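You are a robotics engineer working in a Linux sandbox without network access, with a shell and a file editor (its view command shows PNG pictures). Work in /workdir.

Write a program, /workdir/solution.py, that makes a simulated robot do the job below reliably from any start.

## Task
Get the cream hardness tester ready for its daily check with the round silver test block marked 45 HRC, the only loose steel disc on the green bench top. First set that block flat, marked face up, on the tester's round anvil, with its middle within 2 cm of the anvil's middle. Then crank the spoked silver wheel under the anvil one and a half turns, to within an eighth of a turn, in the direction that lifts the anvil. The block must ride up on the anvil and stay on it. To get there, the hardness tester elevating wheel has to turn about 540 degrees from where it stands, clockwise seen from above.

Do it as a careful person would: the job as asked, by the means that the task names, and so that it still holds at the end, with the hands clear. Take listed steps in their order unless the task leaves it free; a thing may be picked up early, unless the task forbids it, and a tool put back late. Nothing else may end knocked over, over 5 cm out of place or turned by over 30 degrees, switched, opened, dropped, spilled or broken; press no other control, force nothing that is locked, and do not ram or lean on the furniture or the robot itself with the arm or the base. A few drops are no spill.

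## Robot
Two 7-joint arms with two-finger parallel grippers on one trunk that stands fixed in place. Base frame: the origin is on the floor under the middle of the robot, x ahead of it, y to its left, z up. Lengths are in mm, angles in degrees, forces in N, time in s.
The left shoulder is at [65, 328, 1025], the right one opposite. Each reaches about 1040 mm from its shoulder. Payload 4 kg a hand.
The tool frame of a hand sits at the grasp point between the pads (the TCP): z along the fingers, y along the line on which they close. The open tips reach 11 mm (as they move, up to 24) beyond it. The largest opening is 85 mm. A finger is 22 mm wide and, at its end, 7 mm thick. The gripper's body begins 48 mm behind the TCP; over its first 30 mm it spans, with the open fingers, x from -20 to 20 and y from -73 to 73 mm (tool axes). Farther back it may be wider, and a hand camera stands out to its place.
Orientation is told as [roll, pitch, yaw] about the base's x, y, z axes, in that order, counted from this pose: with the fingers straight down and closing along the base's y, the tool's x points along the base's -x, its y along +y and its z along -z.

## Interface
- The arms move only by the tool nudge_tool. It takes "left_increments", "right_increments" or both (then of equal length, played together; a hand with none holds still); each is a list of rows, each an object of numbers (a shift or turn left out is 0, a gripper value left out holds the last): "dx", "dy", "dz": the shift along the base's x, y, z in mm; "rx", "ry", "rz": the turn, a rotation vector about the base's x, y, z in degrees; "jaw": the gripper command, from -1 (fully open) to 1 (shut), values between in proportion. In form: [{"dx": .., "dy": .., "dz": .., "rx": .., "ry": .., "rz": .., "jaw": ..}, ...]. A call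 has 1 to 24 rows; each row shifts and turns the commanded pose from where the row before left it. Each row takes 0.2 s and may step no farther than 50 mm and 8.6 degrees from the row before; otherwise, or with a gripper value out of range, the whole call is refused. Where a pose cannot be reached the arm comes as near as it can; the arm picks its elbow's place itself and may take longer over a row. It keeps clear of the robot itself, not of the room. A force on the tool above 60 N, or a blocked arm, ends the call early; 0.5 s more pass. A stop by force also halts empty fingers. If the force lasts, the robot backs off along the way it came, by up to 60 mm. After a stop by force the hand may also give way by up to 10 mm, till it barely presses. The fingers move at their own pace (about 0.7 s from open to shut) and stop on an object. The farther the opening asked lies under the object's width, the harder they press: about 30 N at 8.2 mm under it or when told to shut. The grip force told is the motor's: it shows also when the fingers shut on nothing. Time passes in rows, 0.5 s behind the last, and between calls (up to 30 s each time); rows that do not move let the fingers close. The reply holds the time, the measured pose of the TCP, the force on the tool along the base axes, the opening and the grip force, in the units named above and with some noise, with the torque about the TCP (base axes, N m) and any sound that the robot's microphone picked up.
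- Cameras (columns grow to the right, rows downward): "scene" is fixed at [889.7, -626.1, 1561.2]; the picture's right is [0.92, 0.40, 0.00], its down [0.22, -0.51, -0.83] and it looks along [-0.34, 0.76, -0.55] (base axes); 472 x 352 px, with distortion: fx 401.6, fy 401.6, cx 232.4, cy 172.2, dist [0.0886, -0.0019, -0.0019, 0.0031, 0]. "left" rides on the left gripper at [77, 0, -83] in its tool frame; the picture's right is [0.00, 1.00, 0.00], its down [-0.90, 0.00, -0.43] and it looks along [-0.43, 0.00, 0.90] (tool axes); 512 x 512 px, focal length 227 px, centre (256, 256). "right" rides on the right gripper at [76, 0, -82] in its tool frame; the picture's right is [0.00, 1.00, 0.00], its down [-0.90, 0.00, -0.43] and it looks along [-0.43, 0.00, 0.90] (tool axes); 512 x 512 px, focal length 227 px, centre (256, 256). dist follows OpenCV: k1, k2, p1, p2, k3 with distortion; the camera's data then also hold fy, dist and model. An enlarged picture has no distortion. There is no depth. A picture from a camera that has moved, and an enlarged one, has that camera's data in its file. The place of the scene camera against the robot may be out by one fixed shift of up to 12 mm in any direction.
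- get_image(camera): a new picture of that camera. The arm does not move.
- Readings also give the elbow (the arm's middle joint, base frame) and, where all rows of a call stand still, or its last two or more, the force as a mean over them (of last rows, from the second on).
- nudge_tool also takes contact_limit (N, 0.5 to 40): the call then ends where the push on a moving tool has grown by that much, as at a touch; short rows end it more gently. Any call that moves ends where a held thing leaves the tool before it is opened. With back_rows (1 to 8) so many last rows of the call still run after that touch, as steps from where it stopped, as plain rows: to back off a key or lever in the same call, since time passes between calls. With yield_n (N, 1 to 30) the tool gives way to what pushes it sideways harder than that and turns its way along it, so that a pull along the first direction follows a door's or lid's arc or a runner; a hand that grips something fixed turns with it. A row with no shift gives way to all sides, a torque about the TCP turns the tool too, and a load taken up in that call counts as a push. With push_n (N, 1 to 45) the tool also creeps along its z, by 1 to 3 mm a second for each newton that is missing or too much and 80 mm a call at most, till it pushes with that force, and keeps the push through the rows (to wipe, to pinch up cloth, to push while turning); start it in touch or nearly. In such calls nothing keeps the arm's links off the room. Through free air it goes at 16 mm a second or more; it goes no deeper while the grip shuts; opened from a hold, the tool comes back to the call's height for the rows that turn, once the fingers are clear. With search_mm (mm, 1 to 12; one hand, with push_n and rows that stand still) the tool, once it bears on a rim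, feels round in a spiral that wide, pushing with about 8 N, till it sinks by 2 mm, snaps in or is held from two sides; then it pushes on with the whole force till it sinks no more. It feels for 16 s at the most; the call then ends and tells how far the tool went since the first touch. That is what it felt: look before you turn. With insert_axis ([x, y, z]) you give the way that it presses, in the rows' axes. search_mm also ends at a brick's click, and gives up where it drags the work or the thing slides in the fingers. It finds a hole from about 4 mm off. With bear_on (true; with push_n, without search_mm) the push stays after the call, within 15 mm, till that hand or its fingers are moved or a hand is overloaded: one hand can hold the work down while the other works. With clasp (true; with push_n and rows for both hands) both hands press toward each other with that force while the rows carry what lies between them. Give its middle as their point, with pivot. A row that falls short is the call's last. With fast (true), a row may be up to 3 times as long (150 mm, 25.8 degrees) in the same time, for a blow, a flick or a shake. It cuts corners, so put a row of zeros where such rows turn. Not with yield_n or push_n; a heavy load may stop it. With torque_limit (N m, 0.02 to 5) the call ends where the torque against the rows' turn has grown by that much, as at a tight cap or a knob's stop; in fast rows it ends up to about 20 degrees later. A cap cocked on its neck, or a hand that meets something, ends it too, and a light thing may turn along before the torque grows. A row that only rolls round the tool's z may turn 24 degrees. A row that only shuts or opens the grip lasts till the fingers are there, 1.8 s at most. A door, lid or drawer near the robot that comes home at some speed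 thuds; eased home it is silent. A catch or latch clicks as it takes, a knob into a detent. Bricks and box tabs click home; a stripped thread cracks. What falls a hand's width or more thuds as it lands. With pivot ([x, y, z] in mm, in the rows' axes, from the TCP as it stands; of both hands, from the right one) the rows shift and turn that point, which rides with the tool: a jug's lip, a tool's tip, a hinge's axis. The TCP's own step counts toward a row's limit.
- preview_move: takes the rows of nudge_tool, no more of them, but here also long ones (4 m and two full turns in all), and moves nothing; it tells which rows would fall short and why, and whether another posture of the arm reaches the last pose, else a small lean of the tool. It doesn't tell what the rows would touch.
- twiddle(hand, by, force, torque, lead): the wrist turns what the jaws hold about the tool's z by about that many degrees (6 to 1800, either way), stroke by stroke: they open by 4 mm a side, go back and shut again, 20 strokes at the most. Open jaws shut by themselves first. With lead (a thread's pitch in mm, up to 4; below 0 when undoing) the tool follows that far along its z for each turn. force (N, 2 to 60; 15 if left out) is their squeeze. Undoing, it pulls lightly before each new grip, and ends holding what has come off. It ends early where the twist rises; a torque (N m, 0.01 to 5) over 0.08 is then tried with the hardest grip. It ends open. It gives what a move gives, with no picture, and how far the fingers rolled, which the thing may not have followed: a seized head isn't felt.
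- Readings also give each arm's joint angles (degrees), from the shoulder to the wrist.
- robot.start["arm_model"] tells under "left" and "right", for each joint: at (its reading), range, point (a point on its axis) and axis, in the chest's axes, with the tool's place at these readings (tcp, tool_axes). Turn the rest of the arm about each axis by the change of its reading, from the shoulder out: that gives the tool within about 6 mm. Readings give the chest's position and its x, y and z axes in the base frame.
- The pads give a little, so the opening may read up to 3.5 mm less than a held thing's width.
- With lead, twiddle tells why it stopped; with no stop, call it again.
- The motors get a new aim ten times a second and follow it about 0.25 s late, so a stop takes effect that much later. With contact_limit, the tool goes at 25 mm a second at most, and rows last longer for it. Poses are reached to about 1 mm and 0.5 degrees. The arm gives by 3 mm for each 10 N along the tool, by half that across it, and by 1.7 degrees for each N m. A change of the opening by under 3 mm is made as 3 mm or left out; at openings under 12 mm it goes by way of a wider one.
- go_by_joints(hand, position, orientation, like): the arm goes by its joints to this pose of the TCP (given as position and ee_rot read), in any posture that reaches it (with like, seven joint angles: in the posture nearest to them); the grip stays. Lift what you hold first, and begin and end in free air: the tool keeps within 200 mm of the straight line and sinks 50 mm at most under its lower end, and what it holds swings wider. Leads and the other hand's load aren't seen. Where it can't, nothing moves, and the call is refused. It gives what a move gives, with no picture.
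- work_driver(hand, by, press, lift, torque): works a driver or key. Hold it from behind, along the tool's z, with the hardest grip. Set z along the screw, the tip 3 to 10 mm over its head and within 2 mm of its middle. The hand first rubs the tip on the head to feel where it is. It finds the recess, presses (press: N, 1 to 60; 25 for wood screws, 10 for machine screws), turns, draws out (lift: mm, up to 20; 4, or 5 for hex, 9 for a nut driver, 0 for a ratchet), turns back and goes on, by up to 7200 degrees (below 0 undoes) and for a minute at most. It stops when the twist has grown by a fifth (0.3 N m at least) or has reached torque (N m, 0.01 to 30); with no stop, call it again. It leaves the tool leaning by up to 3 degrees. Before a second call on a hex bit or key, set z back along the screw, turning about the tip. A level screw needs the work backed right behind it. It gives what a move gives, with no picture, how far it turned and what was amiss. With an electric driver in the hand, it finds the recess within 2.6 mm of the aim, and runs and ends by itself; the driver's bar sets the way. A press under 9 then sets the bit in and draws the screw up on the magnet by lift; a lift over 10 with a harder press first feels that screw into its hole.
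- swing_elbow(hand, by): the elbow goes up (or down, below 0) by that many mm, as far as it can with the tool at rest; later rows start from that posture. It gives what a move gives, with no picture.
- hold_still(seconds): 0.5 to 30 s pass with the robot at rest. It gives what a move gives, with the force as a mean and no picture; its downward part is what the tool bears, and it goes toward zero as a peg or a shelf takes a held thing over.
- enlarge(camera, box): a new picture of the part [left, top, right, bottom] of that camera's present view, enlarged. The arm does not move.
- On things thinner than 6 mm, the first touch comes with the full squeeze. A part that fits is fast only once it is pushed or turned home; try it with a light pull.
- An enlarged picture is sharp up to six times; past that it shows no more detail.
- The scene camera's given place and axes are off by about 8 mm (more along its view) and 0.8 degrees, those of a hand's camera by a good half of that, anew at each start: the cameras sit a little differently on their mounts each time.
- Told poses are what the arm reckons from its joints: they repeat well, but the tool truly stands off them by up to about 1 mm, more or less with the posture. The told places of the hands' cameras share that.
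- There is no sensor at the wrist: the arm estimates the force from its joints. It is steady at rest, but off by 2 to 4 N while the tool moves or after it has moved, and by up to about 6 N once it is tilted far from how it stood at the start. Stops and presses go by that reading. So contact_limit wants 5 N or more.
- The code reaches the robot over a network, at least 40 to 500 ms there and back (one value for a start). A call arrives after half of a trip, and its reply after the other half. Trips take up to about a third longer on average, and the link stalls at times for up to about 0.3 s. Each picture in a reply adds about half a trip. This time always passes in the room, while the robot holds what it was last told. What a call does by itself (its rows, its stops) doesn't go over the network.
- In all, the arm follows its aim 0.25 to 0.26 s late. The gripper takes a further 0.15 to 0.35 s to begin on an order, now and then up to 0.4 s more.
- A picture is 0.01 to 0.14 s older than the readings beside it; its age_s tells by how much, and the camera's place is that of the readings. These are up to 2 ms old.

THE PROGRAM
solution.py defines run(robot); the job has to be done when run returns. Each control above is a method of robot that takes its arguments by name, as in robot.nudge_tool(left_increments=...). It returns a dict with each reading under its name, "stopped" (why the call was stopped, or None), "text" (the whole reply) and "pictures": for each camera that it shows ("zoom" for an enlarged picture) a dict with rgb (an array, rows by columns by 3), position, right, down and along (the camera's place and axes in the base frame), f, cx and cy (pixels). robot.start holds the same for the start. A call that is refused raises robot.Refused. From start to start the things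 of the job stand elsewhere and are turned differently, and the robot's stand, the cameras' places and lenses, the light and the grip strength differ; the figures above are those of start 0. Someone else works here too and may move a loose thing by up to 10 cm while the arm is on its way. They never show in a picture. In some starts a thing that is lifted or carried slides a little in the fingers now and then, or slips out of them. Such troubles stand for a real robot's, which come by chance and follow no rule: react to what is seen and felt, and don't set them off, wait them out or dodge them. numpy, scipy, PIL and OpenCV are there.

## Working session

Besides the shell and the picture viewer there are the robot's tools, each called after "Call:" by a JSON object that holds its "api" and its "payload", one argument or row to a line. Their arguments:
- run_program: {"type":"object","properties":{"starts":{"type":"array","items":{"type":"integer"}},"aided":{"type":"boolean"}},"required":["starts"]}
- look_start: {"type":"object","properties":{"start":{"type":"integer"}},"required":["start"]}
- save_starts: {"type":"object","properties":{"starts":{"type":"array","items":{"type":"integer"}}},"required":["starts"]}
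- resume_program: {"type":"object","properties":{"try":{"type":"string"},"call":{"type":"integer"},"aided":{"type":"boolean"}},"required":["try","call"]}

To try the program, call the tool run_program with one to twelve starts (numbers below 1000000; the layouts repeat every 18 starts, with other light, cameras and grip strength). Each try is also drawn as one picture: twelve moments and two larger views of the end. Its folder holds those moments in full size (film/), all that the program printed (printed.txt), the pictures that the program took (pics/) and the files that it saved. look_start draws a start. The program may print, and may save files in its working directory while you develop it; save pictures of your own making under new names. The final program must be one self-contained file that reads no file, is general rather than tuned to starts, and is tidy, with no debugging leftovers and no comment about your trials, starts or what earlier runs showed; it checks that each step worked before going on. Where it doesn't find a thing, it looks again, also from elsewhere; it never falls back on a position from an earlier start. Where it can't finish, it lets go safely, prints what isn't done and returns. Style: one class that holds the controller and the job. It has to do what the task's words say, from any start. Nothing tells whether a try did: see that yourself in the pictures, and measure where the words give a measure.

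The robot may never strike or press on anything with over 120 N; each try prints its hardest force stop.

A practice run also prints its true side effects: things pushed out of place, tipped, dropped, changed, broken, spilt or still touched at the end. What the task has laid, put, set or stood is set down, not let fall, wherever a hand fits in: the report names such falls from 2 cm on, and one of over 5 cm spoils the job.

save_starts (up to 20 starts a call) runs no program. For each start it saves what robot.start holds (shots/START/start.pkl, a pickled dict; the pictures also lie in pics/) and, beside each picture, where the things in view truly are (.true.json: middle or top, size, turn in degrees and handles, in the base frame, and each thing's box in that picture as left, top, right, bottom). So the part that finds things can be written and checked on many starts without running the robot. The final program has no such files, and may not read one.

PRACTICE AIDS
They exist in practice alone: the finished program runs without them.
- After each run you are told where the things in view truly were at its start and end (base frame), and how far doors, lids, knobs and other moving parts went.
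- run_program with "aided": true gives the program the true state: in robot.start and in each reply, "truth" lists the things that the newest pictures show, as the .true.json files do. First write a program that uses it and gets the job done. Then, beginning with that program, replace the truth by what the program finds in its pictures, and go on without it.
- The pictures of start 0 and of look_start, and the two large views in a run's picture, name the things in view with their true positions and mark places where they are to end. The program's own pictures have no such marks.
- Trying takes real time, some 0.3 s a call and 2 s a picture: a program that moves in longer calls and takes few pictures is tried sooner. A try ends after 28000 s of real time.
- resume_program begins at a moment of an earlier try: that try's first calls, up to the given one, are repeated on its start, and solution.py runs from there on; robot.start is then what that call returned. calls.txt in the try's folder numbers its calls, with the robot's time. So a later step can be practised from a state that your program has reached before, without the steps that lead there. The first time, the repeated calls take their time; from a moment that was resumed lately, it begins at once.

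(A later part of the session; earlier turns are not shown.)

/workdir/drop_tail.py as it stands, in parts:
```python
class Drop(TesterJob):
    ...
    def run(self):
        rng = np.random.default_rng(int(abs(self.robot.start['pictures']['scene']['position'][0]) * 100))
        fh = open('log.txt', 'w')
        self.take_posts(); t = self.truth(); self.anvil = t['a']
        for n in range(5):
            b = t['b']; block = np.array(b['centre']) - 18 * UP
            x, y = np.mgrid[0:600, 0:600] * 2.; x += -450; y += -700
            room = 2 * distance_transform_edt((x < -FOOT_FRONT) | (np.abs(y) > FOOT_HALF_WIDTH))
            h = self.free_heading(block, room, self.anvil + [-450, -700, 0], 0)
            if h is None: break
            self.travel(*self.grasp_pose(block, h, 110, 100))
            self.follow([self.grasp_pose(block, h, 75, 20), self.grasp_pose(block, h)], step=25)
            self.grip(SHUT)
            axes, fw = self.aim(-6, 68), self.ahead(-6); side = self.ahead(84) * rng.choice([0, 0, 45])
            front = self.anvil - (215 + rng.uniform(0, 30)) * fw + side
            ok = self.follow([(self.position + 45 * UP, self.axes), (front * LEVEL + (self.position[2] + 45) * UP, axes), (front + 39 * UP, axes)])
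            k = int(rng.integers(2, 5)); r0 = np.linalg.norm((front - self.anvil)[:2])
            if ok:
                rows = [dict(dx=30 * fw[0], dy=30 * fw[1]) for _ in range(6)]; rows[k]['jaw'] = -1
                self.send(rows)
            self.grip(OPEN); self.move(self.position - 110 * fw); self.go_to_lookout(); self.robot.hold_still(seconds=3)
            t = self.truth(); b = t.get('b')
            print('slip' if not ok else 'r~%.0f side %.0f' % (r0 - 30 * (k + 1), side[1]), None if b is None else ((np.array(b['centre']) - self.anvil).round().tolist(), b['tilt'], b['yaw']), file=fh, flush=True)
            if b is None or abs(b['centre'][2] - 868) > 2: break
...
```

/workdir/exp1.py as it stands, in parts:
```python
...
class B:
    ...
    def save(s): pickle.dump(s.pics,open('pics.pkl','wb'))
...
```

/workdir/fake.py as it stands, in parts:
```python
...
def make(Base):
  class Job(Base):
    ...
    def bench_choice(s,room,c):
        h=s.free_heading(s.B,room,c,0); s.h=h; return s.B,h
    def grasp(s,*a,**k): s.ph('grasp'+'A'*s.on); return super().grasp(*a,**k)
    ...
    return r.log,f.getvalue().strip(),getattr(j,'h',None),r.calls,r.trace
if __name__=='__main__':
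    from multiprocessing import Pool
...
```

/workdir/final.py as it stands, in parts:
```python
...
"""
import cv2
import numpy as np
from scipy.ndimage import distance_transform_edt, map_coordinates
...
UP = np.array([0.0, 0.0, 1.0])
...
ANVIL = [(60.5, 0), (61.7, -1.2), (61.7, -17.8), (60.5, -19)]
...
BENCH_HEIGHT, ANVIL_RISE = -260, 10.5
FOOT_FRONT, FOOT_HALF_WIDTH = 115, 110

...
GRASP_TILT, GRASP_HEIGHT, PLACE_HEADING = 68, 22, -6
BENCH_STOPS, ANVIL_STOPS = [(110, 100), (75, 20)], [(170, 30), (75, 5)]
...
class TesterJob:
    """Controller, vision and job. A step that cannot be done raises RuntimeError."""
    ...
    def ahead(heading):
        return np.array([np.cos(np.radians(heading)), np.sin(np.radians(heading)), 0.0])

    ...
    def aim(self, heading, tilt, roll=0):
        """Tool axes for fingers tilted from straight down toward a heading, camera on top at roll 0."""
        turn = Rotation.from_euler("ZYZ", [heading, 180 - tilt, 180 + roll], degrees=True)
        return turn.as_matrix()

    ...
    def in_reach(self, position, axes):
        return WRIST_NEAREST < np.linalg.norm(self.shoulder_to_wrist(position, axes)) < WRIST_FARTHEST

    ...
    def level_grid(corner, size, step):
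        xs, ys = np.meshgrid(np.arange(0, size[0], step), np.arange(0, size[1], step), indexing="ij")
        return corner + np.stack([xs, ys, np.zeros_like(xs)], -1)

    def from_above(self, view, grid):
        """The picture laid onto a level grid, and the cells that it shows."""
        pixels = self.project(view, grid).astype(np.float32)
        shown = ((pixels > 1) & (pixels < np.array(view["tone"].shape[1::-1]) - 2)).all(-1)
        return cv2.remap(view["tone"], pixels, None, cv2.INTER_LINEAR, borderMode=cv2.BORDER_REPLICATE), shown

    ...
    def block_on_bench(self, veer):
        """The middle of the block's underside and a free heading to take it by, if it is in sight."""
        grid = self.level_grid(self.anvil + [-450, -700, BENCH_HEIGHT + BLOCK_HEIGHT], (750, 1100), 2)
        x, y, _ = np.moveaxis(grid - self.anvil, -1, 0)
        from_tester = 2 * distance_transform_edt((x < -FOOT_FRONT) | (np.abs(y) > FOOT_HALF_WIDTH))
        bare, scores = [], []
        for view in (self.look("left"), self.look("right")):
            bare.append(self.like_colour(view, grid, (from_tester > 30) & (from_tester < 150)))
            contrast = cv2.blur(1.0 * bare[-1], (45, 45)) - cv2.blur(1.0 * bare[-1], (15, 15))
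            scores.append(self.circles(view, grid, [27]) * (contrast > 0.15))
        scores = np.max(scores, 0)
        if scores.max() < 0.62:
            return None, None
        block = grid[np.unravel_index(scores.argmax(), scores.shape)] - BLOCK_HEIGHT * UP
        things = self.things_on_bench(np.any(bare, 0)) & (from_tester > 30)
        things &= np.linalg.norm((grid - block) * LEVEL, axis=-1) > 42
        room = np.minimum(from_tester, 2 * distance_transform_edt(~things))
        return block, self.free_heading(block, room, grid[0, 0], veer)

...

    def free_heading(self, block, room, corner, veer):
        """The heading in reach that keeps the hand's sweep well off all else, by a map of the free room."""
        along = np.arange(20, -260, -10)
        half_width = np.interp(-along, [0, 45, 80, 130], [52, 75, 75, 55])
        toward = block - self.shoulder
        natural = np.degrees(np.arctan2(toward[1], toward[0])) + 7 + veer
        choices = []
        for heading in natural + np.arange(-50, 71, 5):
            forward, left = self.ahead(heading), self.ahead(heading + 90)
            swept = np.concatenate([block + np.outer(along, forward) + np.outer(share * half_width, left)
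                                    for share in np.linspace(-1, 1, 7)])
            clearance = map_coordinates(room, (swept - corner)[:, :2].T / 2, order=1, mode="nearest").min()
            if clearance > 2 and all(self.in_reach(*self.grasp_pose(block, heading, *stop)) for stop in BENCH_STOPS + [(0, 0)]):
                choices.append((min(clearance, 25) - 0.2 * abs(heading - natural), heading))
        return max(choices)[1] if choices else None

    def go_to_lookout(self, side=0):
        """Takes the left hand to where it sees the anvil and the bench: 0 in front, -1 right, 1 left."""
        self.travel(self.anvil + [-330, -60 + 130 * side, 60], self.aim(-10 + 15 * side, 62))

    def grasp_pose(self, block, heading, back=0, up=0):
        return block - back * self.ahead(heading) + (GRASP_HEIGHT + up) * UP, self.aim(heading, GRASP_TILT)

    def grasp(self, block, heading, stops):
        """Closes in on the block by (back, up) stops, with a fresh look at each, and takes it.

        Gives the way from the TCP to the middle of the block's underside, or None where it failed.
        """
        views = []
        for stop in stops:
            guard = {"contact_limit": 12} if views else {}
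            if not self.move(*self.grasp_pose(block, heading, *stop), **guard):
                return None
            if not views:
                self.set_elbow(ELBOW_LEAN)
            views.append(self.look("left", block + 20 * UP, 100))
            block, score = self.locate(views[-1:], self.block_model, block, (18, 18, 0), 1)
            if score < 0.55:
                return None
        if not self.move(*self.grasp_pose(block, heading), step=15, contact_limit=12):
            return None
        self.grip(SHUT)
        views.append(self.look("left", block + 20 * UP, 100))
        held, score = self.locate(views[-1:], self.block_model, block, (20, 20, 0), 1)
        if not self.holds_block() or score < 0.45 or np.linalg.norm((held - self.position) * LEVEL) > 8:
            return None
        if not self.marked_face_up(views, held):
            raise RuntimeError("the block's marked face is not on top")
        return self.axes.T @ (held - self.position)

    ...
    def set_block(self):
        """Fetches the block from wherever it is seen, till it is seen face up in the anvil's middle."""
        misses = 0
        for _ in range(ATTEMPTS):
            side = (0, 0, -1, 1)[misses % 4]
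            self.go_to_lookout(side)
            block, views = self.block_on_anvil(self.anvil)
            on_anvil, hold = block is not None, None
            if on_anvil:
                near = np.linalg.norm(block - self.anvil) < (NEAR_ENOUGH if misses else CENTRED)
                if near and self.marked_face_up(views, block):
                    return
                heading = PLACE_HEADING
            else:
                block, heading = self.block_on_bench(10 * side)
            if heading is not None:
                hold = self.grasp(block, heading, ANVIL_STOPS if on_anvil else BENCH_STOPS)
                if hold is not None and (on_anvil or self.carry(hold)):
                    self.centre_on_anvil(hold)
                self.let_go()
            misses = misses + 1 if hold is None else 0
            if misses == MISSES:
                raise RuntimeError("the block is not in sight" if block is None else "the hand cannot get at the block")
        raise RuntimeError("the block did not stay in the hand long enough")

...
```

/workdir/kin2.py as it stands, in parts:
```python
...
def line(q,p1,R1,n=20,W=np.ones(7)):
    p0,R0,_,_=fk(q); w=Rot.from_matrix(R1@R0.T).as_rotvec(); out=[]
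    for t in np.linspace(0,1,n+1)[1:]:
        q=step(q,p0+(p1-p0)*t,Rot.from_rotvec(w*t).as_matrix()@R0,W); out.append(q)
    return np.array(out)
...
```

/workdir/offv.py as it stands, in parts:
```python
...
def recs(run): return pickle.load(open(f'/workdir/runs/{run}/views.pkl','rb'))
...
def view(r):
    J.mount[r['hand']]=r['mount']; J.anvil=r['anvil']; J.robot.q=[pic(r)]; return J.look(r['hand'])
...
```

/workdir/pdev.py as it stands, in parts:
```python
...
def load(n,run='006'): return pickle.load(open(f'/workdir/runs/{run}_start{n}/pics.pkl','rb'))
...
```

Call:
{"api": "run_program", "payload": {
  "starts": [0,1,2,3,4,5,7,8,10,11,13,14],
  "aided": true
}}

```text
start 0: the program ran to its end; ended at 100 s after 38 calls; force stops 0; side effects: test block on the floor; test block was dropped, not set down; picture: runs/014_start0/film.png
truly, at the start (base frame, mm): test block middle [739.0, -117.0, 868.0], turned -43.0 degrees; hardness tester anvil top [880.0, 150.0, 1110.0], turned -90.0 degrees; hardness tester elevating wheel middle [875.0, 150.0, 991.0], turned to -0.0 degrees (shut 0.0, open 720.0)
truly, at the end (base frame, mm): hardness tester anvil top [880.0, 150.0, 1110.0], turned -90.0 degrees; hardness tester elevating wheel middle [875.0, 150.0, 991.0], turned to 8.0 degrees (shut 0.0, open 720.0); hardness tester indenter middle [880.0, 150.0, 1199.0], slid to -0.0 (shut 0.0, open 4.0); hardness tester anvil middle [880.0, 150.0, 1077.0], slid to 0.2 (shut 0.0, open 14.0)
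truly, parts that move: hardness tester elevating wheel turns from 0 (shut) to 720 (open) degrees: -0 at the start, -0 to 8 on the way, 8 at the end; hardness tester indenter slides from 0 (shut) to 4 (open) mm: -0 at the start, -0 to -0 on the way, -0 at the end; hardness tester anvil slides from 0 (shut) to 14 (open) mm: -0 at the start, -0 to 0.2 on the way, 0.2 at the end; testing bench blocks drawer slides from 0 (shut) to 360 (open) mm: 0 at the start, 0 to 0 on the way, 0 at the end; testing bench anvils drawer slides from 0 (shut) to 360 (open) mm: 0 at the start, 0 to 0 on the way, 0 at the end; hardness tester load lever turns from 0 (shut) to 70 (open) degrees: -0 at the start, -0 to -0 on the way, -0 at the end

start 1: the program ran to its end; ended at 94 s after 36 calls; force stops 0; side effects: test block tipped; test block on the floor; test block was dropped, not set down; picture: runs/014_start1/film.png
truly, at the start (base frame, mm): test block middle [766.0, -53.0, 868.0], turned -163.0 degrees; hardness tester anvil top [880.0, 150.0, 1110.0], turned -90.0 degrees; hardness tester elevating wheel middle [874.0, 150.0, 991.0], turned to -0.0 degrees (shut 0.0, open 720.0)
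truly, at the end (base frame, mm): hardness tester anvil top [880.0, 150.0, 1110.0], turned -90.0 degrees; hardness tester elevating wheel middle [874.0, 150.0, 991.0], turned to 0.9 degrees (shut 0.0, open 720.0); hardness tester indenter middle [880.0, 150.0, 1199.0], slid to -0.0 (shut 0.0, open 4.0); hardness tester anvil middle [880.0, 150.0, 1077.0], slid to 0.0 (shut 0.0, open 14.0)
truly, parts that move: hardness tester elevating wheel turns from 0 (shut) to 720 (open) degrees: -0 at the start, -0 to 0.9 on the way, 0.9 at the end; hardness tester indenter slides from 0 (shut) to 4 (open) mm: -0 at the start, -0 to -0 on the way, -0 at the end; hardness tester anvil slides from 0 (shut) to 14 (open) mm: -0 at the start, -0 to -0 on the way, 0 at the end; testing bench blocks drawer slides from 0 (shut) to 360 (open) mm: 0 at the start, 0 to 0 on the way, 0 at the end; testing bench anvils drawer slides from 0 (shut) to 360 (open) mm: 0 at the start, 0 to 0 on the way, 0 at the end; hardness tester load lever turns from 0 (shut) to 70 (open) degrees: -0 at the start, -0 to -0 on the way, -0 at the end

start 2: the program ran to its end; ended at 47 s after 15 calls; force stops 0; side effects: test block tipped; test block was dropped, not set down; test block was let fall 26 cm into its place; picture: runs/014_start2/film.png
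truly, at the start (base frame, mm): test block middle [721.0, -104.0, 868.0], turned -35.0 degrees; hardness tester anvil top [880.0, 100.0, 1110.0], turned -90.0 degrees; hardness tester elevating wheel middle [874.0, 100.0, 991.0], turned to -0.0 degrees (shut 0.0, open 720.0)
truly, at the end (base frame, mm): test block middle [684.0, 82.0, 878.0], turned -10.0 degrees; hardness tester anvil top [880.0, 100.0, 1110.0], turned -90.0 degrees; hardness tester elevating wheel middle [874.0, 100.0, 991.0], turned to -0.0 degrees (shut 0.0, open 720.0); hardness tester indenter middle [880.0, 100.0, 1199.0], slid to -0.0 (shut 0.0, open 4.0); hardness tester anvil middle [880.0, 100.0, 1076.0], slid to -0.0 (shut 0.0, open 14.0)
truly, parts that move: hardness tester elevating wheel turns from 0 (shut) to 720 (open) degrees: -0 at the start, -0 to -0 on the way, -0 at the end; hardness tester indenter slides from 0 (shut) to 4 (open) mm: -0 at the start, -0 to -0 on the way, -0 at the end; hardness tester anvil slides from 0 (shut) to 14 (open) mm: -0 at the start, -0 to -0 on the way, -0 at the end; testing bench blocks drawer slides from 0 (shut) to 360 (open) mm: 0 at the start, 0 to 0 on the way, 0 at the end; testing bench anvils drawer slides from 0 (shut) to 360 (open) mm: 0 at the start, 0 to 0 on the way, 0 at the end; hardness tester load lever turns from 0 (shut) to 70 (open) degrees: -0 at the start, -0 to -0 on the way, -0 at the end

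start 3: the program ran to its end; ended at 113 s after 49 calls; force stops 0; side effects: test block tipped; test block on the floor; test block was dropped, not set down; picture: runs/014_start3/film.png
truly, at the start (base frame, mm): test block middle [744.0, -118.0, 868.0], turned 137.0 degrees; hardness tester anvil top [880.0, 150.0, 1110.0], turned -90.0 degrees; hardness tester elevating wheel middle [875.0, 150.0, 991.0], turned to -0.0 degrees (shut 0.0, open 720.0)
truly, at the end (base frame, mm): test block middle [350.0, -22.0, 18.0], turned -13.0 degrees; hardness tester anvil top [880.0, 150.0, 1110.0], turned -90.0 degrees; hardness tester elevating wheel middle [875.0, 150.0, 991.0], turned to -0.0 degrees (shut 0.0, open 720.0); hardness tester indenter middle [880.0, 150.0, 1199.0], slid to -0.0 (shut 0.0, open 4.0); hardness tester anvil middle [880.0, 150.0, 1076.0], slid to -0.0 (shut 0.0, open 14.0)
truly, parts that move: hardness tester elevating wheel turns from 0 (shut) to 720 (open) degrees: -0 at the start, -0 to -0 on the way, -0 at the end; hardness tester indenter slides from 0 (shut) to 4 (open) mm: -0 at the start, -0 to -0 on the way, -0 at the end; hardness tester anvil slides from 0 (shut) to 14 (open) mm: -0 at the start, -0 to -0 on the way, -0 at the end; testing bench blocks drawer slides from 0 (shut) to 360 (open) mm: 0 at the start, 0 to 0 on the way, 0 at the end; testing bench anvils drawer slides from 0 (shut) to 360 (open) mm: 0 at the start, 0 to 0 on the way, 0 at the end; hardness tester load lever turns from 0 (shut) to 70 (open) degrees: -0 at the start, -0 to -0 on the way, -0 at the end

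start 4: the program ran to its end; ended at 48 s after 15 calls; force stops 0; side effects: none; picture: runs/014_start4/film.png
truly, at the start (base frame, mm): test block middle [747.0, -170.0, 868.0], turned 42.0 degrees; hardness tester anvil top [880.0, 50.0, 1110.0], turned -90.0 degrees; hardness tester elevating wheel middle [874.0, 50.0, 991.0], turned to -0.0 degrees (shut 0.0, open 720.0)
truly, at the end (base frame, mm): test block middle [778.0, -83.0, 868.0], turned 58.0 degrees; hardness tester anvil top [880.0, 50.0, 1110.0], turned -90.0 degrees; hardness tester elevating wheel middle [874.0, 50.0, 991.0], turned to -0.0 degrees (shut 0.0, open 720.0); hardness tester indenter middle [880.0, 50.0, 1199.0], slid to -0.0 (shut 0.0, open 4.0); hardness tester anvil middle [880.0, 50.0, 1076.0], slid to -0.0 (shut 0.0, open 14.0)
truly, parts that move: hardness tester elevating wheel turns from 0 (shut) to 720 (open) degrees: -0 at the start, -0 to -0 on the way, -0 at the end; hardness tester indenter slides from 0 (shut) to 4 (open) mm: -0 at the start, -0 to -0 on the way, -0 at the end; hardness tester anvil slides from 0 (shut) to 14 (open) mm: -0 at the start, -0 to -0 on the way, -0 at the end; testing bench blocks drawer slides from 0 (shut) to 360 (open) mm: 0 at the start, 0 to 0 on the way, 0 at the end; testing bench anvils drawer slides from 0 (shut) to 360 (open) mm: 0 at the start, 0 to 0 on the way, 0 at the end; hardness tester load lever turns from 0 (shut) to 70 (open) degrees: -0 at the start, -0 to -0 on the way, -0 at the end

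start 5: the program ran to its end; ended at 134 s after 58 calls; force stops 0; side effects: none; picture: runs/014_start5/film.png
truly, at the start (base frame, mm): test block middle [734.0, -201.0, 868.0], turned 143.0 degrees; hardness tester anvil top [880.0, 100.0, 1110.0], turned -90.0 degrees; hardness tester elevating wheel middle [874.0, 100.0, 991.0], turned to -0.0 degrees (shut 0.0, open 720.0)
truly, at the end (base frame, mm): test block middle [663.0, 122.0, 868.0], turned 178.0 degrees; hardness tester anvil top [880.0, 100.0, 1110.0], turned -90.0 degrees; hardness tester elevating wheel middle [874.0, 100.0, 991.0], turned to -0.0 degrees (shut 0.0, open 720.0); hardness tester indenter middle [880.0, 100.0, 1199.0], slid to -0.0 (shut 0.0, open 4.0); hardness tester anvil middle [880.0, 100.0, 1076.0], slid to -0.0 (shut 0.0, open 14.0)
truly, parts that move: hardness tester elevating wheel turns from 0 (shut) to 720 (open) degrees: -0 at the start, -0 to -0 on the way, -0 at the end; hardness tester indenter slides from 0 (shut) to 4 (open) mm: -0 at the start, -0 to -0 on the way, -0 at the end; hardness tester anvil slides from 0 (shut) to 14 (open) mm: -0 at the start, -0 to -0 on the way, -0 at the end; testing bench blocks drawer slides from 0 (shut) to 360 (open) mm: 0 at the start, 0 to 0 on the way, 0 at the end; testing bench anvils drawer slides from 0 (shut) to 360 (open) mm: 0 at the start, 0 to 0 on the way, 0 at the end; hardness tester load lever turns from 0 (shut) to 70 (open) degrees: -0 at the start, -0 to -0 on the way, -0 at the end

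start 7: the program ran to its end; ended at 45 s after 15 calls; force stops 0; side effects: test block tipped; test block on the floor; test block was dropped, not set down; picture: runs/014_start7/film.png
truly, at the start (base frame, mm): test block middle [699.0, -45.0, 868.0], turned -63.0 degrees; hardness tester anvil top [880.0, 100.0, 1110.0], turned -90.0 degrees; hardness tester elevating wheel middle [874.0, 100.0, 991.0], turned to -0.0 degrees (shut 0.0, open 720.0)
truly, at the end (base frame, mm): hardness tester anvil top [880.0, 100.0, 1110.0], turned -90.0 degrees; hardness tester elevating wheel middle [874.0, 100.0, 991.0], turned to -0.0 degrees (shut 0.0, open 720.0); hardness tester indenter middle [880.0, 100.0, 1199.0], slid to -0.0 (shut 0.0, open 4.0); hardness tester anvil middle [880.0, 100.0, 1076.0], slid to -0.0 (shut 0.0, open 14.0)
truly, parts that move: hardness tester elevating wheel turns from 0 (shut) to 720 (open) degrees: -0 at the start, -0 to -0 on the way, -0 at the end; hardness tester indenter slides from 0 (shut) to 4 (open) mm: -0 at the start, -0 to -0 on the way, -0 at the end; hardness tester anvil slides from 0 (shut) to 14 (open) mm: -0 at the start, -0 to -0 on the way, -0 at the end; testing bench blocks drawer slides from 0 (shut) to 360 (open) mm: 0 at the start, 0 to 0 on the way, 0 at the end; testing bench anvils drawer slides from 0 (shut) to 360 (open) mm: 0 at the start, 0 to 0 on the way, 0 at the end; hardness tester load lever turns from 0 (shut) to 70 (open) degrees: -0 at the start, -0 to -0 on the way, -0 at the end

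start 8: the program ran to its end; ended at 136 s after 56 calls; force stops 0; side effects: test block tipped; test block on the floor; test block was dropped, not set down; picture: runs/014_start8/film.png
truly, at the start (base frame, mm): test block middle [735.0, -78.0, 868.0], turned -148.0 degrees; hardness tester anvil top [880.0, 100.0, 1110.0], turned -90.0 degrees; hardness tester elevating wheel middle [874.0, 100.0, 991.0], turned to -0.0 degrees (shut 0.0, open 720.0)
truly, at the end (base frame, mm): hardness tester anvil top [880.0, 100.0, 1110.0], turned -90.0 degrees; hardness tester elevating wheel middle [874.0, 100.0, 991.0], turned to 0.7 degrees (shut 0.0, open 720.0); hardness tester indenter middle [880.0, 100.0, 1199.0], slid to -0.0 (shut 0.0, open 4.0); hardness tester anvil middle [880.0, 100.0, 1077.0], slid to 0.0 (shut 0.0, open 14.0)
truly, parts that move: hardness tester elevating wheel turns from 0 (shut) to 720 (open) degrees: -0 at the start, -0 to 0.7 on the way, 0.7 at the end; hardness tester indenter slides from 0 (shut) to 4 (open) mm: -0 at the start, -0 to -0 on the way, -0 at the end; hardness tester anvil slides from 0 (shut) to 14 (open) mm: -0 at the start, -0 to -0 on the way, 0 at the end; testing bench blocks drawer slides from 0 (shut) to 360 (open) mm: 0 at the start, 0 to 0 on the way, 0 at the end; testing bench anvils drawer slides from 0 (shut) to 360 (open) mm: 0 at the start, 0 to 0 on the way, 0 at the end

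start 10: the program ran to its end; ended at 71 s after 27 calls; force stops 0; side effects: test block tipped; test block on the floor; test block was dropped, not set down; picture: runs/014_start10/film.png
truly, at the start (base frame, mm): test block middle [750.0, -108.0, 868.0], turned -160.0 degrees; hardness tester anvil top [880.0, 150.0, 1110.0], turned -90.0 degrees; hardness tester elevating wheel middle [874.0, 150.0, 991.0], turned to -0.0 degrees (shut 0.0, open 720.0)
truly, at the end (base frame, mm): hardness tester anvil top [880.0, 150.0, 1110.0], turned -90.0 degrees; hardness tester elevating wheel middle [874.0, 150.0, 991.0], turned to 0.3 degrees (shut 0.0, open 720.0); hardness tester indenter middle [880.0, 150.0, 1199.0], slid to -0.0 (shut 0.0, open 4.0); hardness tester anvil middle [880.0, 150.0, 1076.0], slid to 0.0 (shut 0.0, open 14.0)
truly, parts that move: hardness tester elevating wheel turns from 0 (shut) to 720 (open) degrees: -0 at the start, -0 to 0.3 on the way, 0.3 at the end; hardness tester indenter slides from 0 (shut) to 4 (open) mm: -0 at the start, -0 to -0 on the way, -0 at the end; hardness tester anvil slides from 0 (shut) to 14 (open) mm: -0 at the start, -0 to -0 on the way, 0 at the end; testing bench blocks drawer slides from 0 (shut) to 360 (open) mm: 0 at the start, 0 to 0 on the way, 0 at the end; testing bench anvils drawer slides from 0 (shut) to 360 (open) mm: 0 at the start, 0 to 0 on the way, 0 at the end; hardness tester load lever turns from 0 (shut) to 70 (open) degrees: -0 at the start, -0 to -0 on the way, -0 at the end

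start 11: the program ran to its end; ended at 49 s after 15 calls; force stops 0; side effects: test block tipped; test block on the floor; test block was dropped, not set down; picture: runs/014_start11/film.png
truly, at the start (base frame, mm): test block middle [706.0, -204.0, 868.0], turned 40.0 degrees; hardness tester anvil top [880.0, 100.0, 1110.0], turned -90.0 degrees; hardness tester elevating wheel middle [874.0, 100.0, 991.0], turned to -0.0 degrees (shut 0.0, open 720.0)
truly, at the end (base frame, mm): hardness tester anvil top [880.0, 100.0, 1110.0], turned -90.0 degrees; hardness tester elevating wheel middle [874.0, 100.0, 991.0], turned to 2.4 degrees (shut 0.0, open 720.0); hardness tester indenter middle [880.0, 100.0, 1199.0], slid to -0.0 (shut 0.0, open 4.0); hardness tester anvil middle [880.0, 100.0, 1077.0], slid to 0.0 (shut 0.0, open 14.0)
truly, parts that move: hardness tester elevating wheel turns from 0 (shut) to 720 (open) degrees: -0 at the start, -0 to 2.4 on the way, 2.4 at the end; hardness tester indenter slides from 0 (shut) to 4 (open) mm: -0 at the start, -0 to -0 on the way, -0 at the end; hardness tester anvil slides from 0 (shut) to 14 (open) mm: -0 at the start, -0 to -0 on the way, 0 at the end; testing bench blocks drawer slides from 0 (shut) to 360 (open) mm: 0 at the start, 0 to 0 on the way, 0 at the end; testing bench anvils drawer slides from 0 (shut) to 360 (open) mm: 0 at the start, 0 to 0 on the way, 0 at the end

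start 13: the program ran to its end; ended at 116 s after 48 calls; force stops 0; side effects: test block was dropped, not set down; picture: runs/014_start13/film.png
truly, at the start (base frame, mm): test block middle [724.0, -103.0, 868.0], turned 146.0 degrees; hardness tester anvil top [880.0, 50.0, 1110.0], turned -90.0 degrees; hardness tester elevating wheel middle [874.0, 50.0, 991.0], turned to -0.0 degrees (shut 0.0, open 720.0)
truly, at the end (base frame, mm): test block middle [165.0, -112.0, 64.0], turned -70.0 degrees; hardness tester anvil top [880.0, 50.0, 1110.0], turned -90.0 degrees; hardness tester elevating wheel middle [874.0, 50.0, 991.0], turned to 2.5 degrees (shut 0.0, open 720.0); hardness tester indenter middle [880.0, 50.0, 1199.0], slid to -0.0 (shut 0.0, open 4.0); hardness tester anvil middle [880.0, 50.0, 1077.0], slid to 0.0 (shut 0.0, open 14.0)
truly, parts that move: hardness tester elevating wheel turns from 0 (shut) to 720 (open) degrees: -0 at the start, -0 to 2.5 on the way, 2.5 at the end; hardness tester indenter slides from 0 (shut) to 4 (open) mm: -0 at the start, -0 to -0 on the way, -0 at the end; hardness tester anvil slides from 0 (shut) to 14 (open) mm: -0 at the start, -0 to -0 on the way, 0 at the end; testing bench blocks drawer slides from 0 (shut) to 360 (open) mm: 0 at the start, 0 to 0 on the way, 0 at the end; testing bench anvils drawer slides from 0 (shut) to 360 (open) mm: 0 at the start, 0 to 0 on the way, 0 at the end

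start 14: the program ran to its end; ended at 47 s after 15 calls; force stops 0; side effects: test block tipped; test block on the floor; test block was dropped, not set down; picture: runs/014_start14/film.png
truly, at the start (base frame, mm): test block middle [695.0, -70.0, 868.0], turned -144.0 degrees; hardness tester anvil top [880.0, 100.0, 1110.0], turned -90.0 degrees; hardness tester elevating wheel middle [874.0, 100.0, 991.0], turned to -0.0 degrees (shut 0.0, open 720.0)
truly, at the end (base frame, mm): hardness tester anvil top [880.0, 100.0, 1110.0], turned -90.0 degrees; hardness tester elevating wheel middle [874.0, 100.0, 991.0], turned to 2.4 degrees (shut 0.0, open 720.0); hardness tester indenter middle [880.0, 100.0, 1199.0], slid to -0.0 (shut 0.0, open 4.0); hardness tester anvil middle [880.0, 100.0, 1077.0], slid to 0.0 (shut 0.0, open 14.0)
truly, parts that move: hardness tester elevating wheel turns from 0 (shut) to 720 (open) degrees: -0 at the start, -0 to 2.4 on the way, 2.4 at the end; hardness tester indenter slides from 0 (shut) to 4 (open) mm: -0 at the start, -0 to -0 on the way, -0 at the end; hardness tester anvil slides from 0 (shut) to 14 (open) mm: -0 at the start, -0 to -0 on the way, 0 at the end; testing bench blocks drawer slides from 0 (shut) to 360 (open) mm: 0 at the start, 0 to 0 on the way, 0 at the end; testing bench anvils drawer slides from 0 (shut) to 360 (open) mm: 0 at the start, 0 to 0 on the way, 0 at the end; hardness tester load lever turns from 0 (shut) to 70 (open) degrees: -0 at the start, -0 to -0 on the way, -0 at the end
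```

```bash
cd /workdir && cp final.py solution.py; for r in runs/014_*; do echo "${r#runs/014_}: $(cat $r/log.txt | tr '\n' '|' | sed 's/\.0//g')"; done
```

```text
start0: r~104 side 0 ([-166, -348, -242], 0, -47)|slip ([-167, -350, -242], 0, -48)|r~93 side 0 ([-640, -22, -1092], 0, -177)|
start1: slip ([-106, -163, -242], 0, -180)|slip ([-180, -65, -242], 0, 161)|r~131 side 45 ([-155, 1158, -1082], 90, -120)|
start10: r~139 side 0 ([-62, -278, -242], 0, -157)|r~122 side 45 ([-386, 3475, -1082], 90, 80)|
start11: r~114 side 45 ([-4018, 158, -1082], 90, 178)|
start13: r~97 side 0 ([-87, -218, -242], 0, 150)|slip ([-227, 37, -242], 0, 146)|slip ([-228, 38, -242], 0, 148)|r~69 side 0 ([-715, -162, -1046], 0, -70)|
start14: r~112 side 45 ([283, -762, -1082], 90, 81)|
start2: r~158 side 45 ([-196, -18, -232], 90, -10)|
start3: r~70 side 0 ([-136, -343, -242], 0, 125)|slip ([-162, -246, -242], 0, 130)|slip ([-165, -238, -242], 0, 132)|r~138 side 0 ([-530, -172, -1092], 180, -13)|
start4: r~148 side 0 ([-102, -133, -242], 0, 58)|
start5: slip ([-162, -236, -242], 0, 151)|slip ([-159, -237, -242], 0, 149)|slip ([-200, -66, -242], 0, 165)|slip ([-221, 20, -242], 0, 174)|slip ([-217, 22, -242], 0, 178)|
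start7: r~117 side 0 ([-619, 50, -1092], 180, -144)|
start8: slip ([-170, -118, -242], 0, -144)|slip ([-237, 29, -242], 0, -131)|slip ([-239, 29, -242], 0, -127)|slip ([-201, 24, -242], 0, -128)|r~90 side 0 ([-1961, 2757, -1083], 90, 128)|
```

```bash
cd /workdir && ls runs/014_start4/pics runs/014_start4/film; python3 - <<'E'
from PIL import Image
import glob
f=sorted(glob.glob('runs/014_start4/pics/*left.png'))[-1]; a=Image.open(f).resize((900,900),Image.LANCZOS).crop((200,250,800,850))
b=Image.open(sorted(glob.glob('runs/014_start4/film/*'))[-1]); print(b.size,sorted(glob.glob('runs/014_start4/film/*'))[-3:])
g=[x for x in sorted(glob.glob('runs/014_start4/film/*')) if x.endswith('png')][-3]; b=Image.open(g); print(b.size)
b=b.resize((b.width*600//b.height,600),Image.LANCZOS)
o=Image.new('RGB',(600+b.width,600)); o.paste(a,(0,0)); o.paste(b,(600,0)); o.save('view/a.png')
E
```

```text
runs/014_start4/film:
00_0s.png
01_7s.png
02_7s.png
03_20s.png
04_26s.png
05_26s.png
06_31s.png
07_31s.png
08_37s.png
09_44s.png
10_44s.png
11_48s.png

runs/014_start4/pics:
000_left.json
000_left.png
000_right.json
000_right.png
000_scene.json
000_scene.png
005_left.json
005_left.png
021_left.json
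021_left.png
(640, 400) ['runs/014_start4/film/09_44s.png', 'runs/014_start4/film/10_44s.png', 'runs/014_start4/film/11_48s.png']
(640, 400)
```

View /workdir/view/a.png

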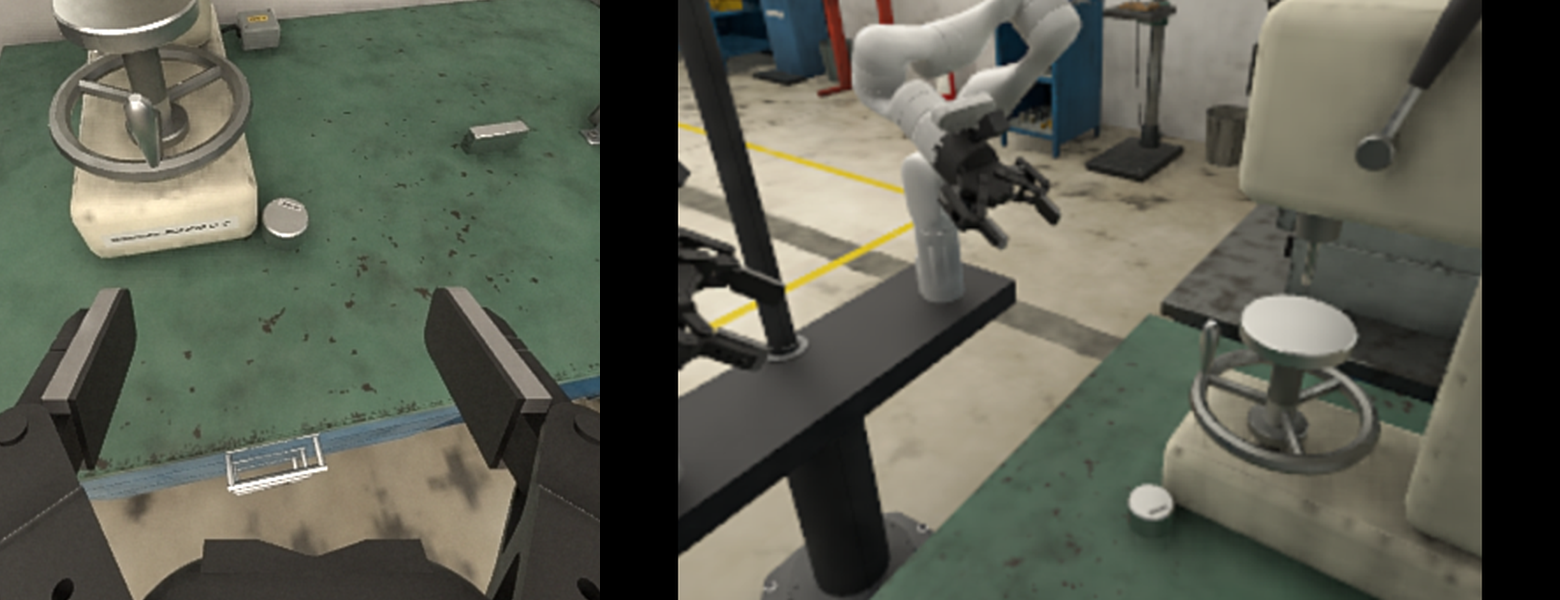

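```bash
cd /workdir && cat > rect.py <<'E'
import json,sys,numpy as np,cv2
from PIL import Image
def rect(png,A,z=850,x0=-300,x1=150,y0=-300,y1=200,s=1.4):
    c=json.load(open(png[:-4]+'.json')); im=np.array(Image.open(png).convert('RGB'))
    xs=np.arange(x1,x0,-1/s); ys=np.arange(y1,y0,-1/s); X,Y=np.meshgrid(xs,ys,indexing='ij')
    P=np.stack([X+A[0],Y+A[1],np.full_like(X,z)],-1)-np.array(c['position']); d=P@np.array(c['along'])
    u=c['cx']-.5+c['f']*(P@np.array(c['right']))/d; v=c['cy']-.5+c['f']*(P@np.array(c['down']))/d
    o=cv2.remap(im,u.astype('f4'),v.astype('f4'),cv2.INTER_CUBIC)
    for x in range(x0,x1,50): cv2.line(o,(0,int((x1-x)*s)),(o.shape[1],int((x1-x)*s)),(255,255,0),1); cv2.putText(o,str(x),(0,int((x1-x)*s)),0,.4,(255,0,0))
    for y in range(y0,y1,50): cv2.line(o,(int((y1-y)*s),0),(int((y1-y)*s),o.shape[0]),(255,255,0),1); cv2.putText(o,str(y),(int((y1-y)*s),12),0,.4,(255,0,0))
    return o
if __name__=='__main__':
    import glob
    f=sorted(glob.glob('runs/013_start28/pics/*_right.png')); print(f[:3])
    Image.fromarray(np.hstack([rect('runs/014_start4/pics/021_left.png',(880,50)),rect(f[1],(880,150))])).save('view/a.png')
E
python3 rect.py
```

```text
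['runs/013_start28/pics/000_right.png', 'runs/013_start28/pics/007_right.png', 'runs/013_start28/pics/026_right.png']
```

View /workdir/view/a.png

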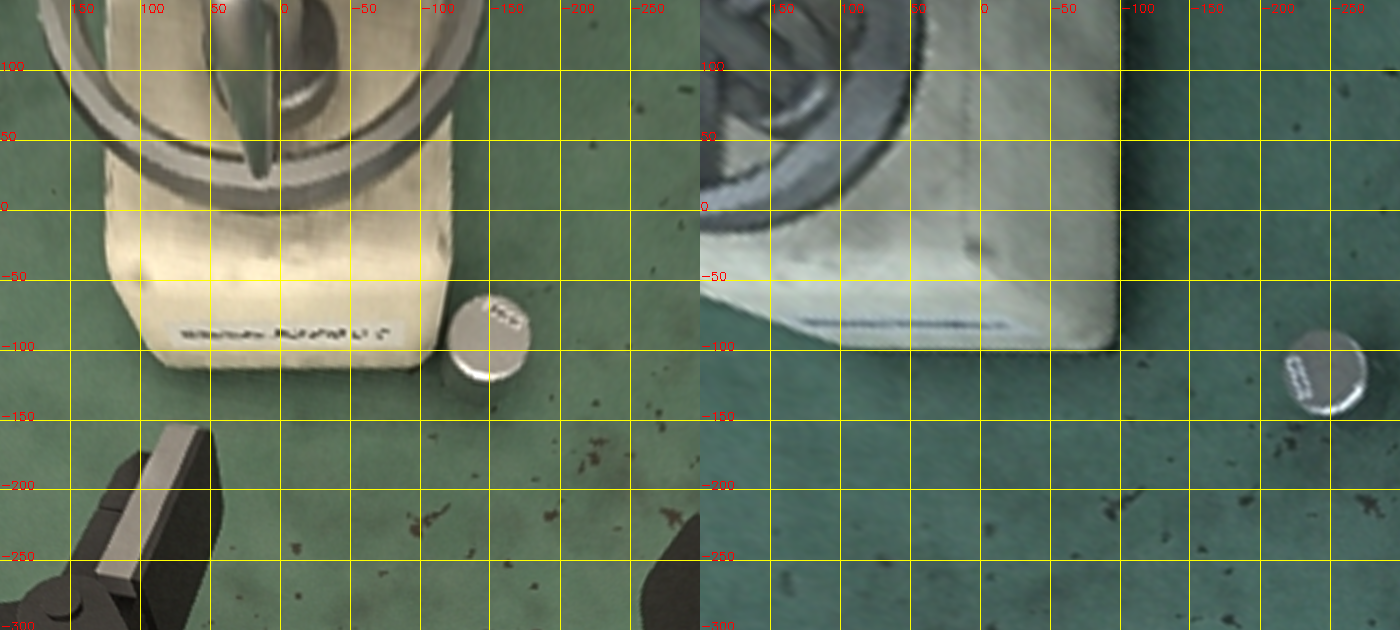

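```bash
cd /workdir && cat offv.py; python3 - <<'E'
from offv import *
from final import *
from PIL import Image
J=TesterJob.__new__(TesterJob); tiles=[]
for run in ['013_start28','013_start33','013_start24']:
    R=[r for r in recs(run) if r['ctx'][-1:]==['block_on_bench']][:2]
    for r in R:
        v=view(r); A=np.array(r['anvil']); g=J.level_grid(A+[-160,-160,-260],(130,290),0.5); im,_=J.from_above(v,g)
        im=np.clip(np.exp(im)-12,0,255).astype('u1')[::-1,::-1].copy()
        for x in(-100,-110): cv2.line(im,(0,int((-30-x)*2)),(580,int((-30-x)*2)),(255,255,0),1)
        for y in(-100,-110,100,110): cv2.line(im,(int((130-y)*2),0),(int((130-y)*2),260),(255,255,0),1)
        tiles.append(im)
Image.fromarray(np.vstack([np.hstack(tiles[i:i+2]) for i in(0,2,4)])).save('view/a.png')
E
```

```text
import numpy as np, pickle, cv2, sys
from final import *
np.set_printoptions(precision=1,suppress=True,linewidth=200)
class Fake:
    def __init__(s): s.start=pickle.load(open('/workdir/shots/0/start.pkl','rb')); s.q=[]
    def get_image(s,camera): return {'pictures':{camera:s.q.pop(0)}}
    def enlarge(s,camera,box): return {'pictures':{'zoom':s.q.pop(0)}}
def recs(run): return pickle.load(open(f'/workdir/runs/{run}/views.pkl','rb'))
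def pic(r): return dict(r['pic'],rgb=cv2.imdecode(r['pic']['rgb'],1))
J=TesterJob(Fake())
def view(r):
    J.mount[r['hand']]=r['mount']; J.anvil=r['anvil']; J.robot.q=[pic(r)]; return J.look(r['hand'])
def sheet(ims,cols,size,out='/workdir/view/m.png'):
    from PIL import Image
    W=Image.new('RGB',(cols*size,((len(ims)-1)//cols+1)*size))
    for i,im in enumerate(ims): W.paste(Image.fromarray(im).resize((size,size)),(i%cols*size,i//cols*size))
    W.save(out)
```

View /workdir/view/a.png

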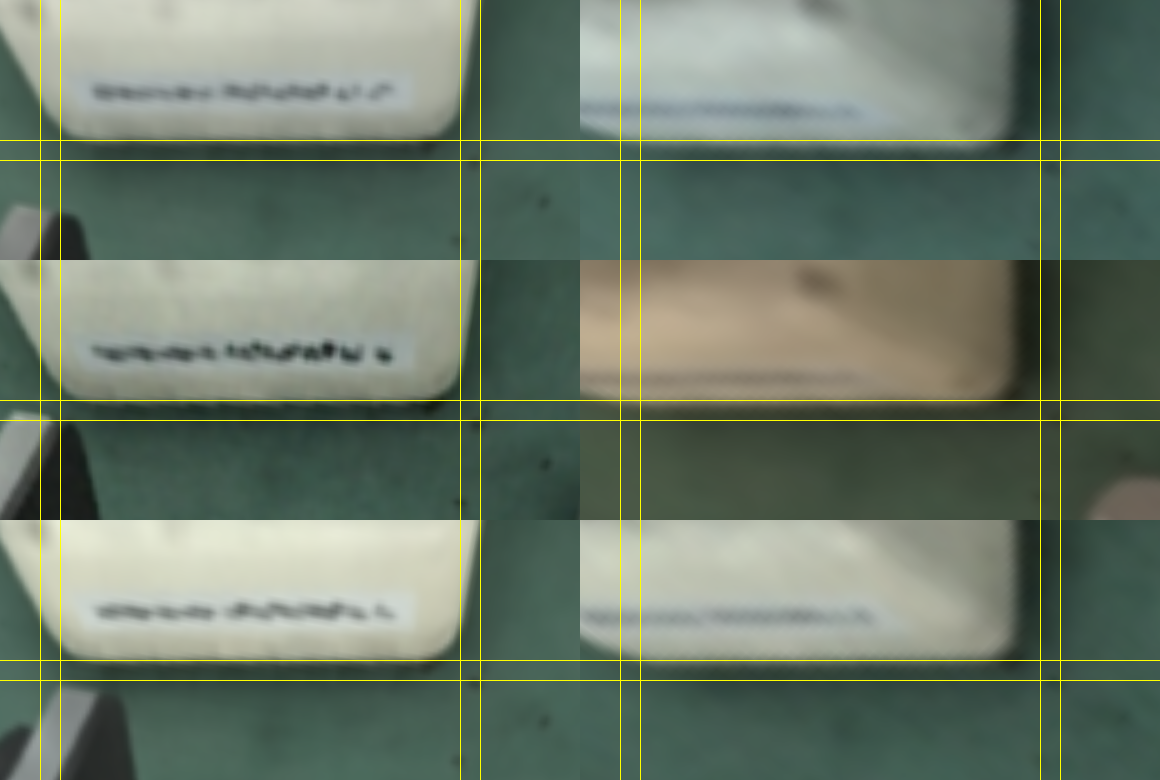

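```bash
cd /workdir && cat > mc.py <<'E'
import numpy as np, final
from final import *
J=TesterJob.__new__(TesterJob); J.state={'chest position':np.array([0,0,1025.])}
LAY=[((880,150),(-141,-267)),((880,150),(-114,-203)),((880,100),(-159,-204)),((880,150),(-136,-268)),((880,50),(-133,-220)),((880,100),(-146,-301)),((930,100),(-169,-251)),((880,100),(-181,-145)),((880,100),(-145,-178)),((930,100),(-176,-284)),((880,150),(-130,-258)),((880,100),(-174,-304)),((880,150),(-126,-274)),((880,50),(-156,-153)),((880,100),(-185,-170)),((830,150),(-178,-179)),((930,150),(-160,-210)),((930,100),(-173,-228))]
rng=np.random.default_rng(0); x,y=np.mgrid[0:375,0:550]*2.; x+=-450; y+=-700
def samples(n):
    for A,B in LAY:
        k=0
        while k<n:
            d=rng.uniform(55,100); a=rng.uniform(0,6.283); b=np.array(B)+d*np.array([np.cos(a),np.sin(a)])
            if np.hypot(max(-110-b[0],0),max(abs(b[1])-100,0))<31 or b[0]<-250: continue
            k+=1; yield np.r_[A,1110.],b
if __name__=='__main__':
  for F,W in[(115,110),(112,102)]:
    room=2*distance_transform_edt((x<-F)|(np.abs(y)>W)); bad=[];n=0
    for A,b in samples(40):
        J.anvil=A; n+=1
        if J.free_heading(A+np.r_[b,-260],room,A+[-450,-700,0],0) is None: bad.append((A[:2],b.round()))
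    near=[b for b in bad if b[1][1]>-200]; far=[b for b in bad if b[1][1]<=-200]
    print(F,W,n,'near',len(near),'far',len(far)); print(np.array([np.r_[a,b] for a,b in near[::3]]).astype(int).tolist()); print(np.array([np.r_[a,b] for a,b in far[::3]]).astype(int).tolist())
E
python3 mc.py
```

```text
115 110 720 near 25 far 0
[[880, 150, -25, -164], [880, 150, -46, -133], [880, 100, -92, -135], [880, 50, -56, -158], [880, 50, -61, -145], [880, 50, -63, -152], [930, 150, -93, -156], [930, 150, -76, -156], [930, 100, -114, -148]]
[]
112 102 720 near 16 far 0
[[880, 150, -77, -136], [880, 150, -50, -139], [880, 100, -83, -141], [880, 50, -89, -153], [880, 100, -98, -137], [930, 150, -95, -143]]
[]
```

```bash
cd /workdir && cp final.py final_v2.py && python3 - <<'E'
s=open('/workdir/final.py').read()
def rep(a,b):
    global s
    assert s.count(a)==1,(a,s.count(a)); s=s.replace(a,b)
rep('FOOT_HALF_WIDTH = 115, 110','FOOT_HALF_WIDTH = 113, 103')
a=s.index('    def free_heading('); b=s.index('    def go_to_lookout(')
s=s[:a]+'''    def free_way(self, block, room, corner, veer):
        """A way to the block, as heading and sidestep, on which the hand stays clear by a map of the free room.

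        A block that stands close to something needs a sidestep: the inner finger then eases it away.
        """
        along = np.arange(20, -260, -10)
        half_width = np.interp(-along, [0, 45, 80, 130], [52, 75, 75, 55])
        toward = block - self.shoulder
        natural = np.degrees(np.arctan2(toward[1], toward[0])) + 7 + veer
        choices = []
        for way in product(natural + np.arange(-50, 71, 5), range(-30, 31, 10)):
            heading, sidestep = way
            swept = np.concatenate([block + np.outer(along, self.ahead(heading))
                                    + np.outer(sidestep + share * half_width, self.ahead(heading + 90))
                                    for share in np.linspace(-1, 1, 7)])
            clearance = map_coordinates(room, (swept - corner)[:, :2].T / 2, order=1, mode="nearest").min()
            if clearance > 2 and all(self.in_reach(*self.grasp_pose(block, way, stop)) for stop in (BENCH_STOPS[0], (0, 0))):
                choices.append((min(clearance, 25) - 0.2 * abs(heading - natural) - 2 * abs(sidestep), way))
        return max(choices)[1] if choices else None

'''+s[b:]
rep('import cv2\n','from itertools import product\n\nimport cv2\n')
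rep('self.free_heading(block, room, grid[0, 0], veer)','self.free_way(block, room, grid[0, 0], veer)')
rep('and a free heading to take it by','and a free way to take it by')
rep('''    def grasp_pose(self, block, heading, back=0, up=0):
        return block - back * self.ahead(heading) + (GRASP_HEIGHT + up) * UP, self.aim(heading, GRASP_TILT)

    def grasp(self, block, heading, stops):''','''    def grasp_pose(self, block, way, stop=(0, 0)):
        (heading, sidestep), (back, up) = way, stop
        offset = sidestep * self.ahead(heading + 90) - back * self.ahead(heading) + (GRASP_HEIGHT + up) * UP
        return block + offset, self.aim(heading, GRASP_TILT)

    def grasp(self, block, way, stops):''')
rep('self.grasp_pose(block, heading, *stop), **guard','self.grasp_pose(block, way, stop), **guard')
rep('self.grasp_pose(block, heading), step=15','self.grasp_pose(block, way), step=15')
rep('heading = PLACE_HEADING\n','way = PLACE_HEADING, 0\n')
rep('block, heading = self.block_on_bench','block, way = self.block_on_bench')
rep('''            if heading is not None:
                hold = self.grasp(block, heading, ANVIL''','''            if way is not None:
                hold = self.grasp(block, way, ANVIL''')
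open('/workdir/final.py','w').write(s)
f=open('/workdir/fake.py').read()
f=f.replace("h=s.free_heading(s.B,room,c,0); s.h=h;","h=s.free_way(s.B,room,c,0); s.h=h and h[0];")
open('/workdir/fake.py','w').write(f)
E
python3 fake.py | head -1; python3 - <<'E'
from mc import *
import time,collections
room=2*distance_transform_edt((x<-FOOT_FRONT)|(np.abs(y)>FOOT_HALF_WIDTH)); c=collections.Counter(); t=time.time(); n=0
for A,b in samples(25):
    if b[1]<-190: continue
    J.anvil=A; w=J.free_way(A+np.r_[b,-260],room,A+[-450,-700,0],0); c[w and w[1]]+=1; n+=1
    if w is None or w[1]<-10: print(A[:2],b.round(),w)
print(c,(time.time()-t)/n)
for A,b in[((880,50),(-102,-133)),((880,150),(-50,-133)),((930,150),(-90,-133)),((880,100),(-141,-60)),((880,100),(-125,-128))]:
    A=np.r_[A,1110.]; J.anvil=A; print(A,b,J.free_way(A+np.r_[b,-260],room,A+[-450,-700,0],0))
E
```

```text
[('ok', -26, 123), ('ok', -17, 134), ('ok', -29, 132), ('ok', -31, 123), ('ok', -28, 133), ('ok', -23, 134), ('ok', 4, 122), ('ok', -24, 133), ('ok', -22, 134), ('ok', -32, 122), ('ok', -34, 133)]
[880. 150.] [ -73. -146.] (np.float64(18.4018251082951), -20)
[880. 150.] [ -91. -134.] (np.float64(8.72190248383469), -30)
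[880. 100.] [ -91. -134.] (np.float64(10.420366503753023), -30)
[880. 100.] [ -54. -150.] (np.float64(20.610265807103367), -20)
[880. 100.] [ -98. -135.] (np.float64(0.1396402097563758), -30)
[880. 100.] [ -87. -149.] (np.float64(14.640183569936312), -20)
Counter({0: 120, -20: 3, -30: 3, -10: 3}) 0.024238152097361958
[ 880.   50. 1110.] (-102, -133) (np.float64(7.039235099547305), -30)
[ 880.  150. 1110.] (-50, -133) (np.float64(19.876490356646617), -30)
[ 930.  150. 1110.] (-90, -133) (np.float64(10.134886093030975), -30)
[ 880.  100. 1110.] (-141, -60) (np.float64(-1.1370042462382273), 0)
[ 880.  100. 1110.] (-125, -128) (np.float64(34.708889101389126), 0)
```

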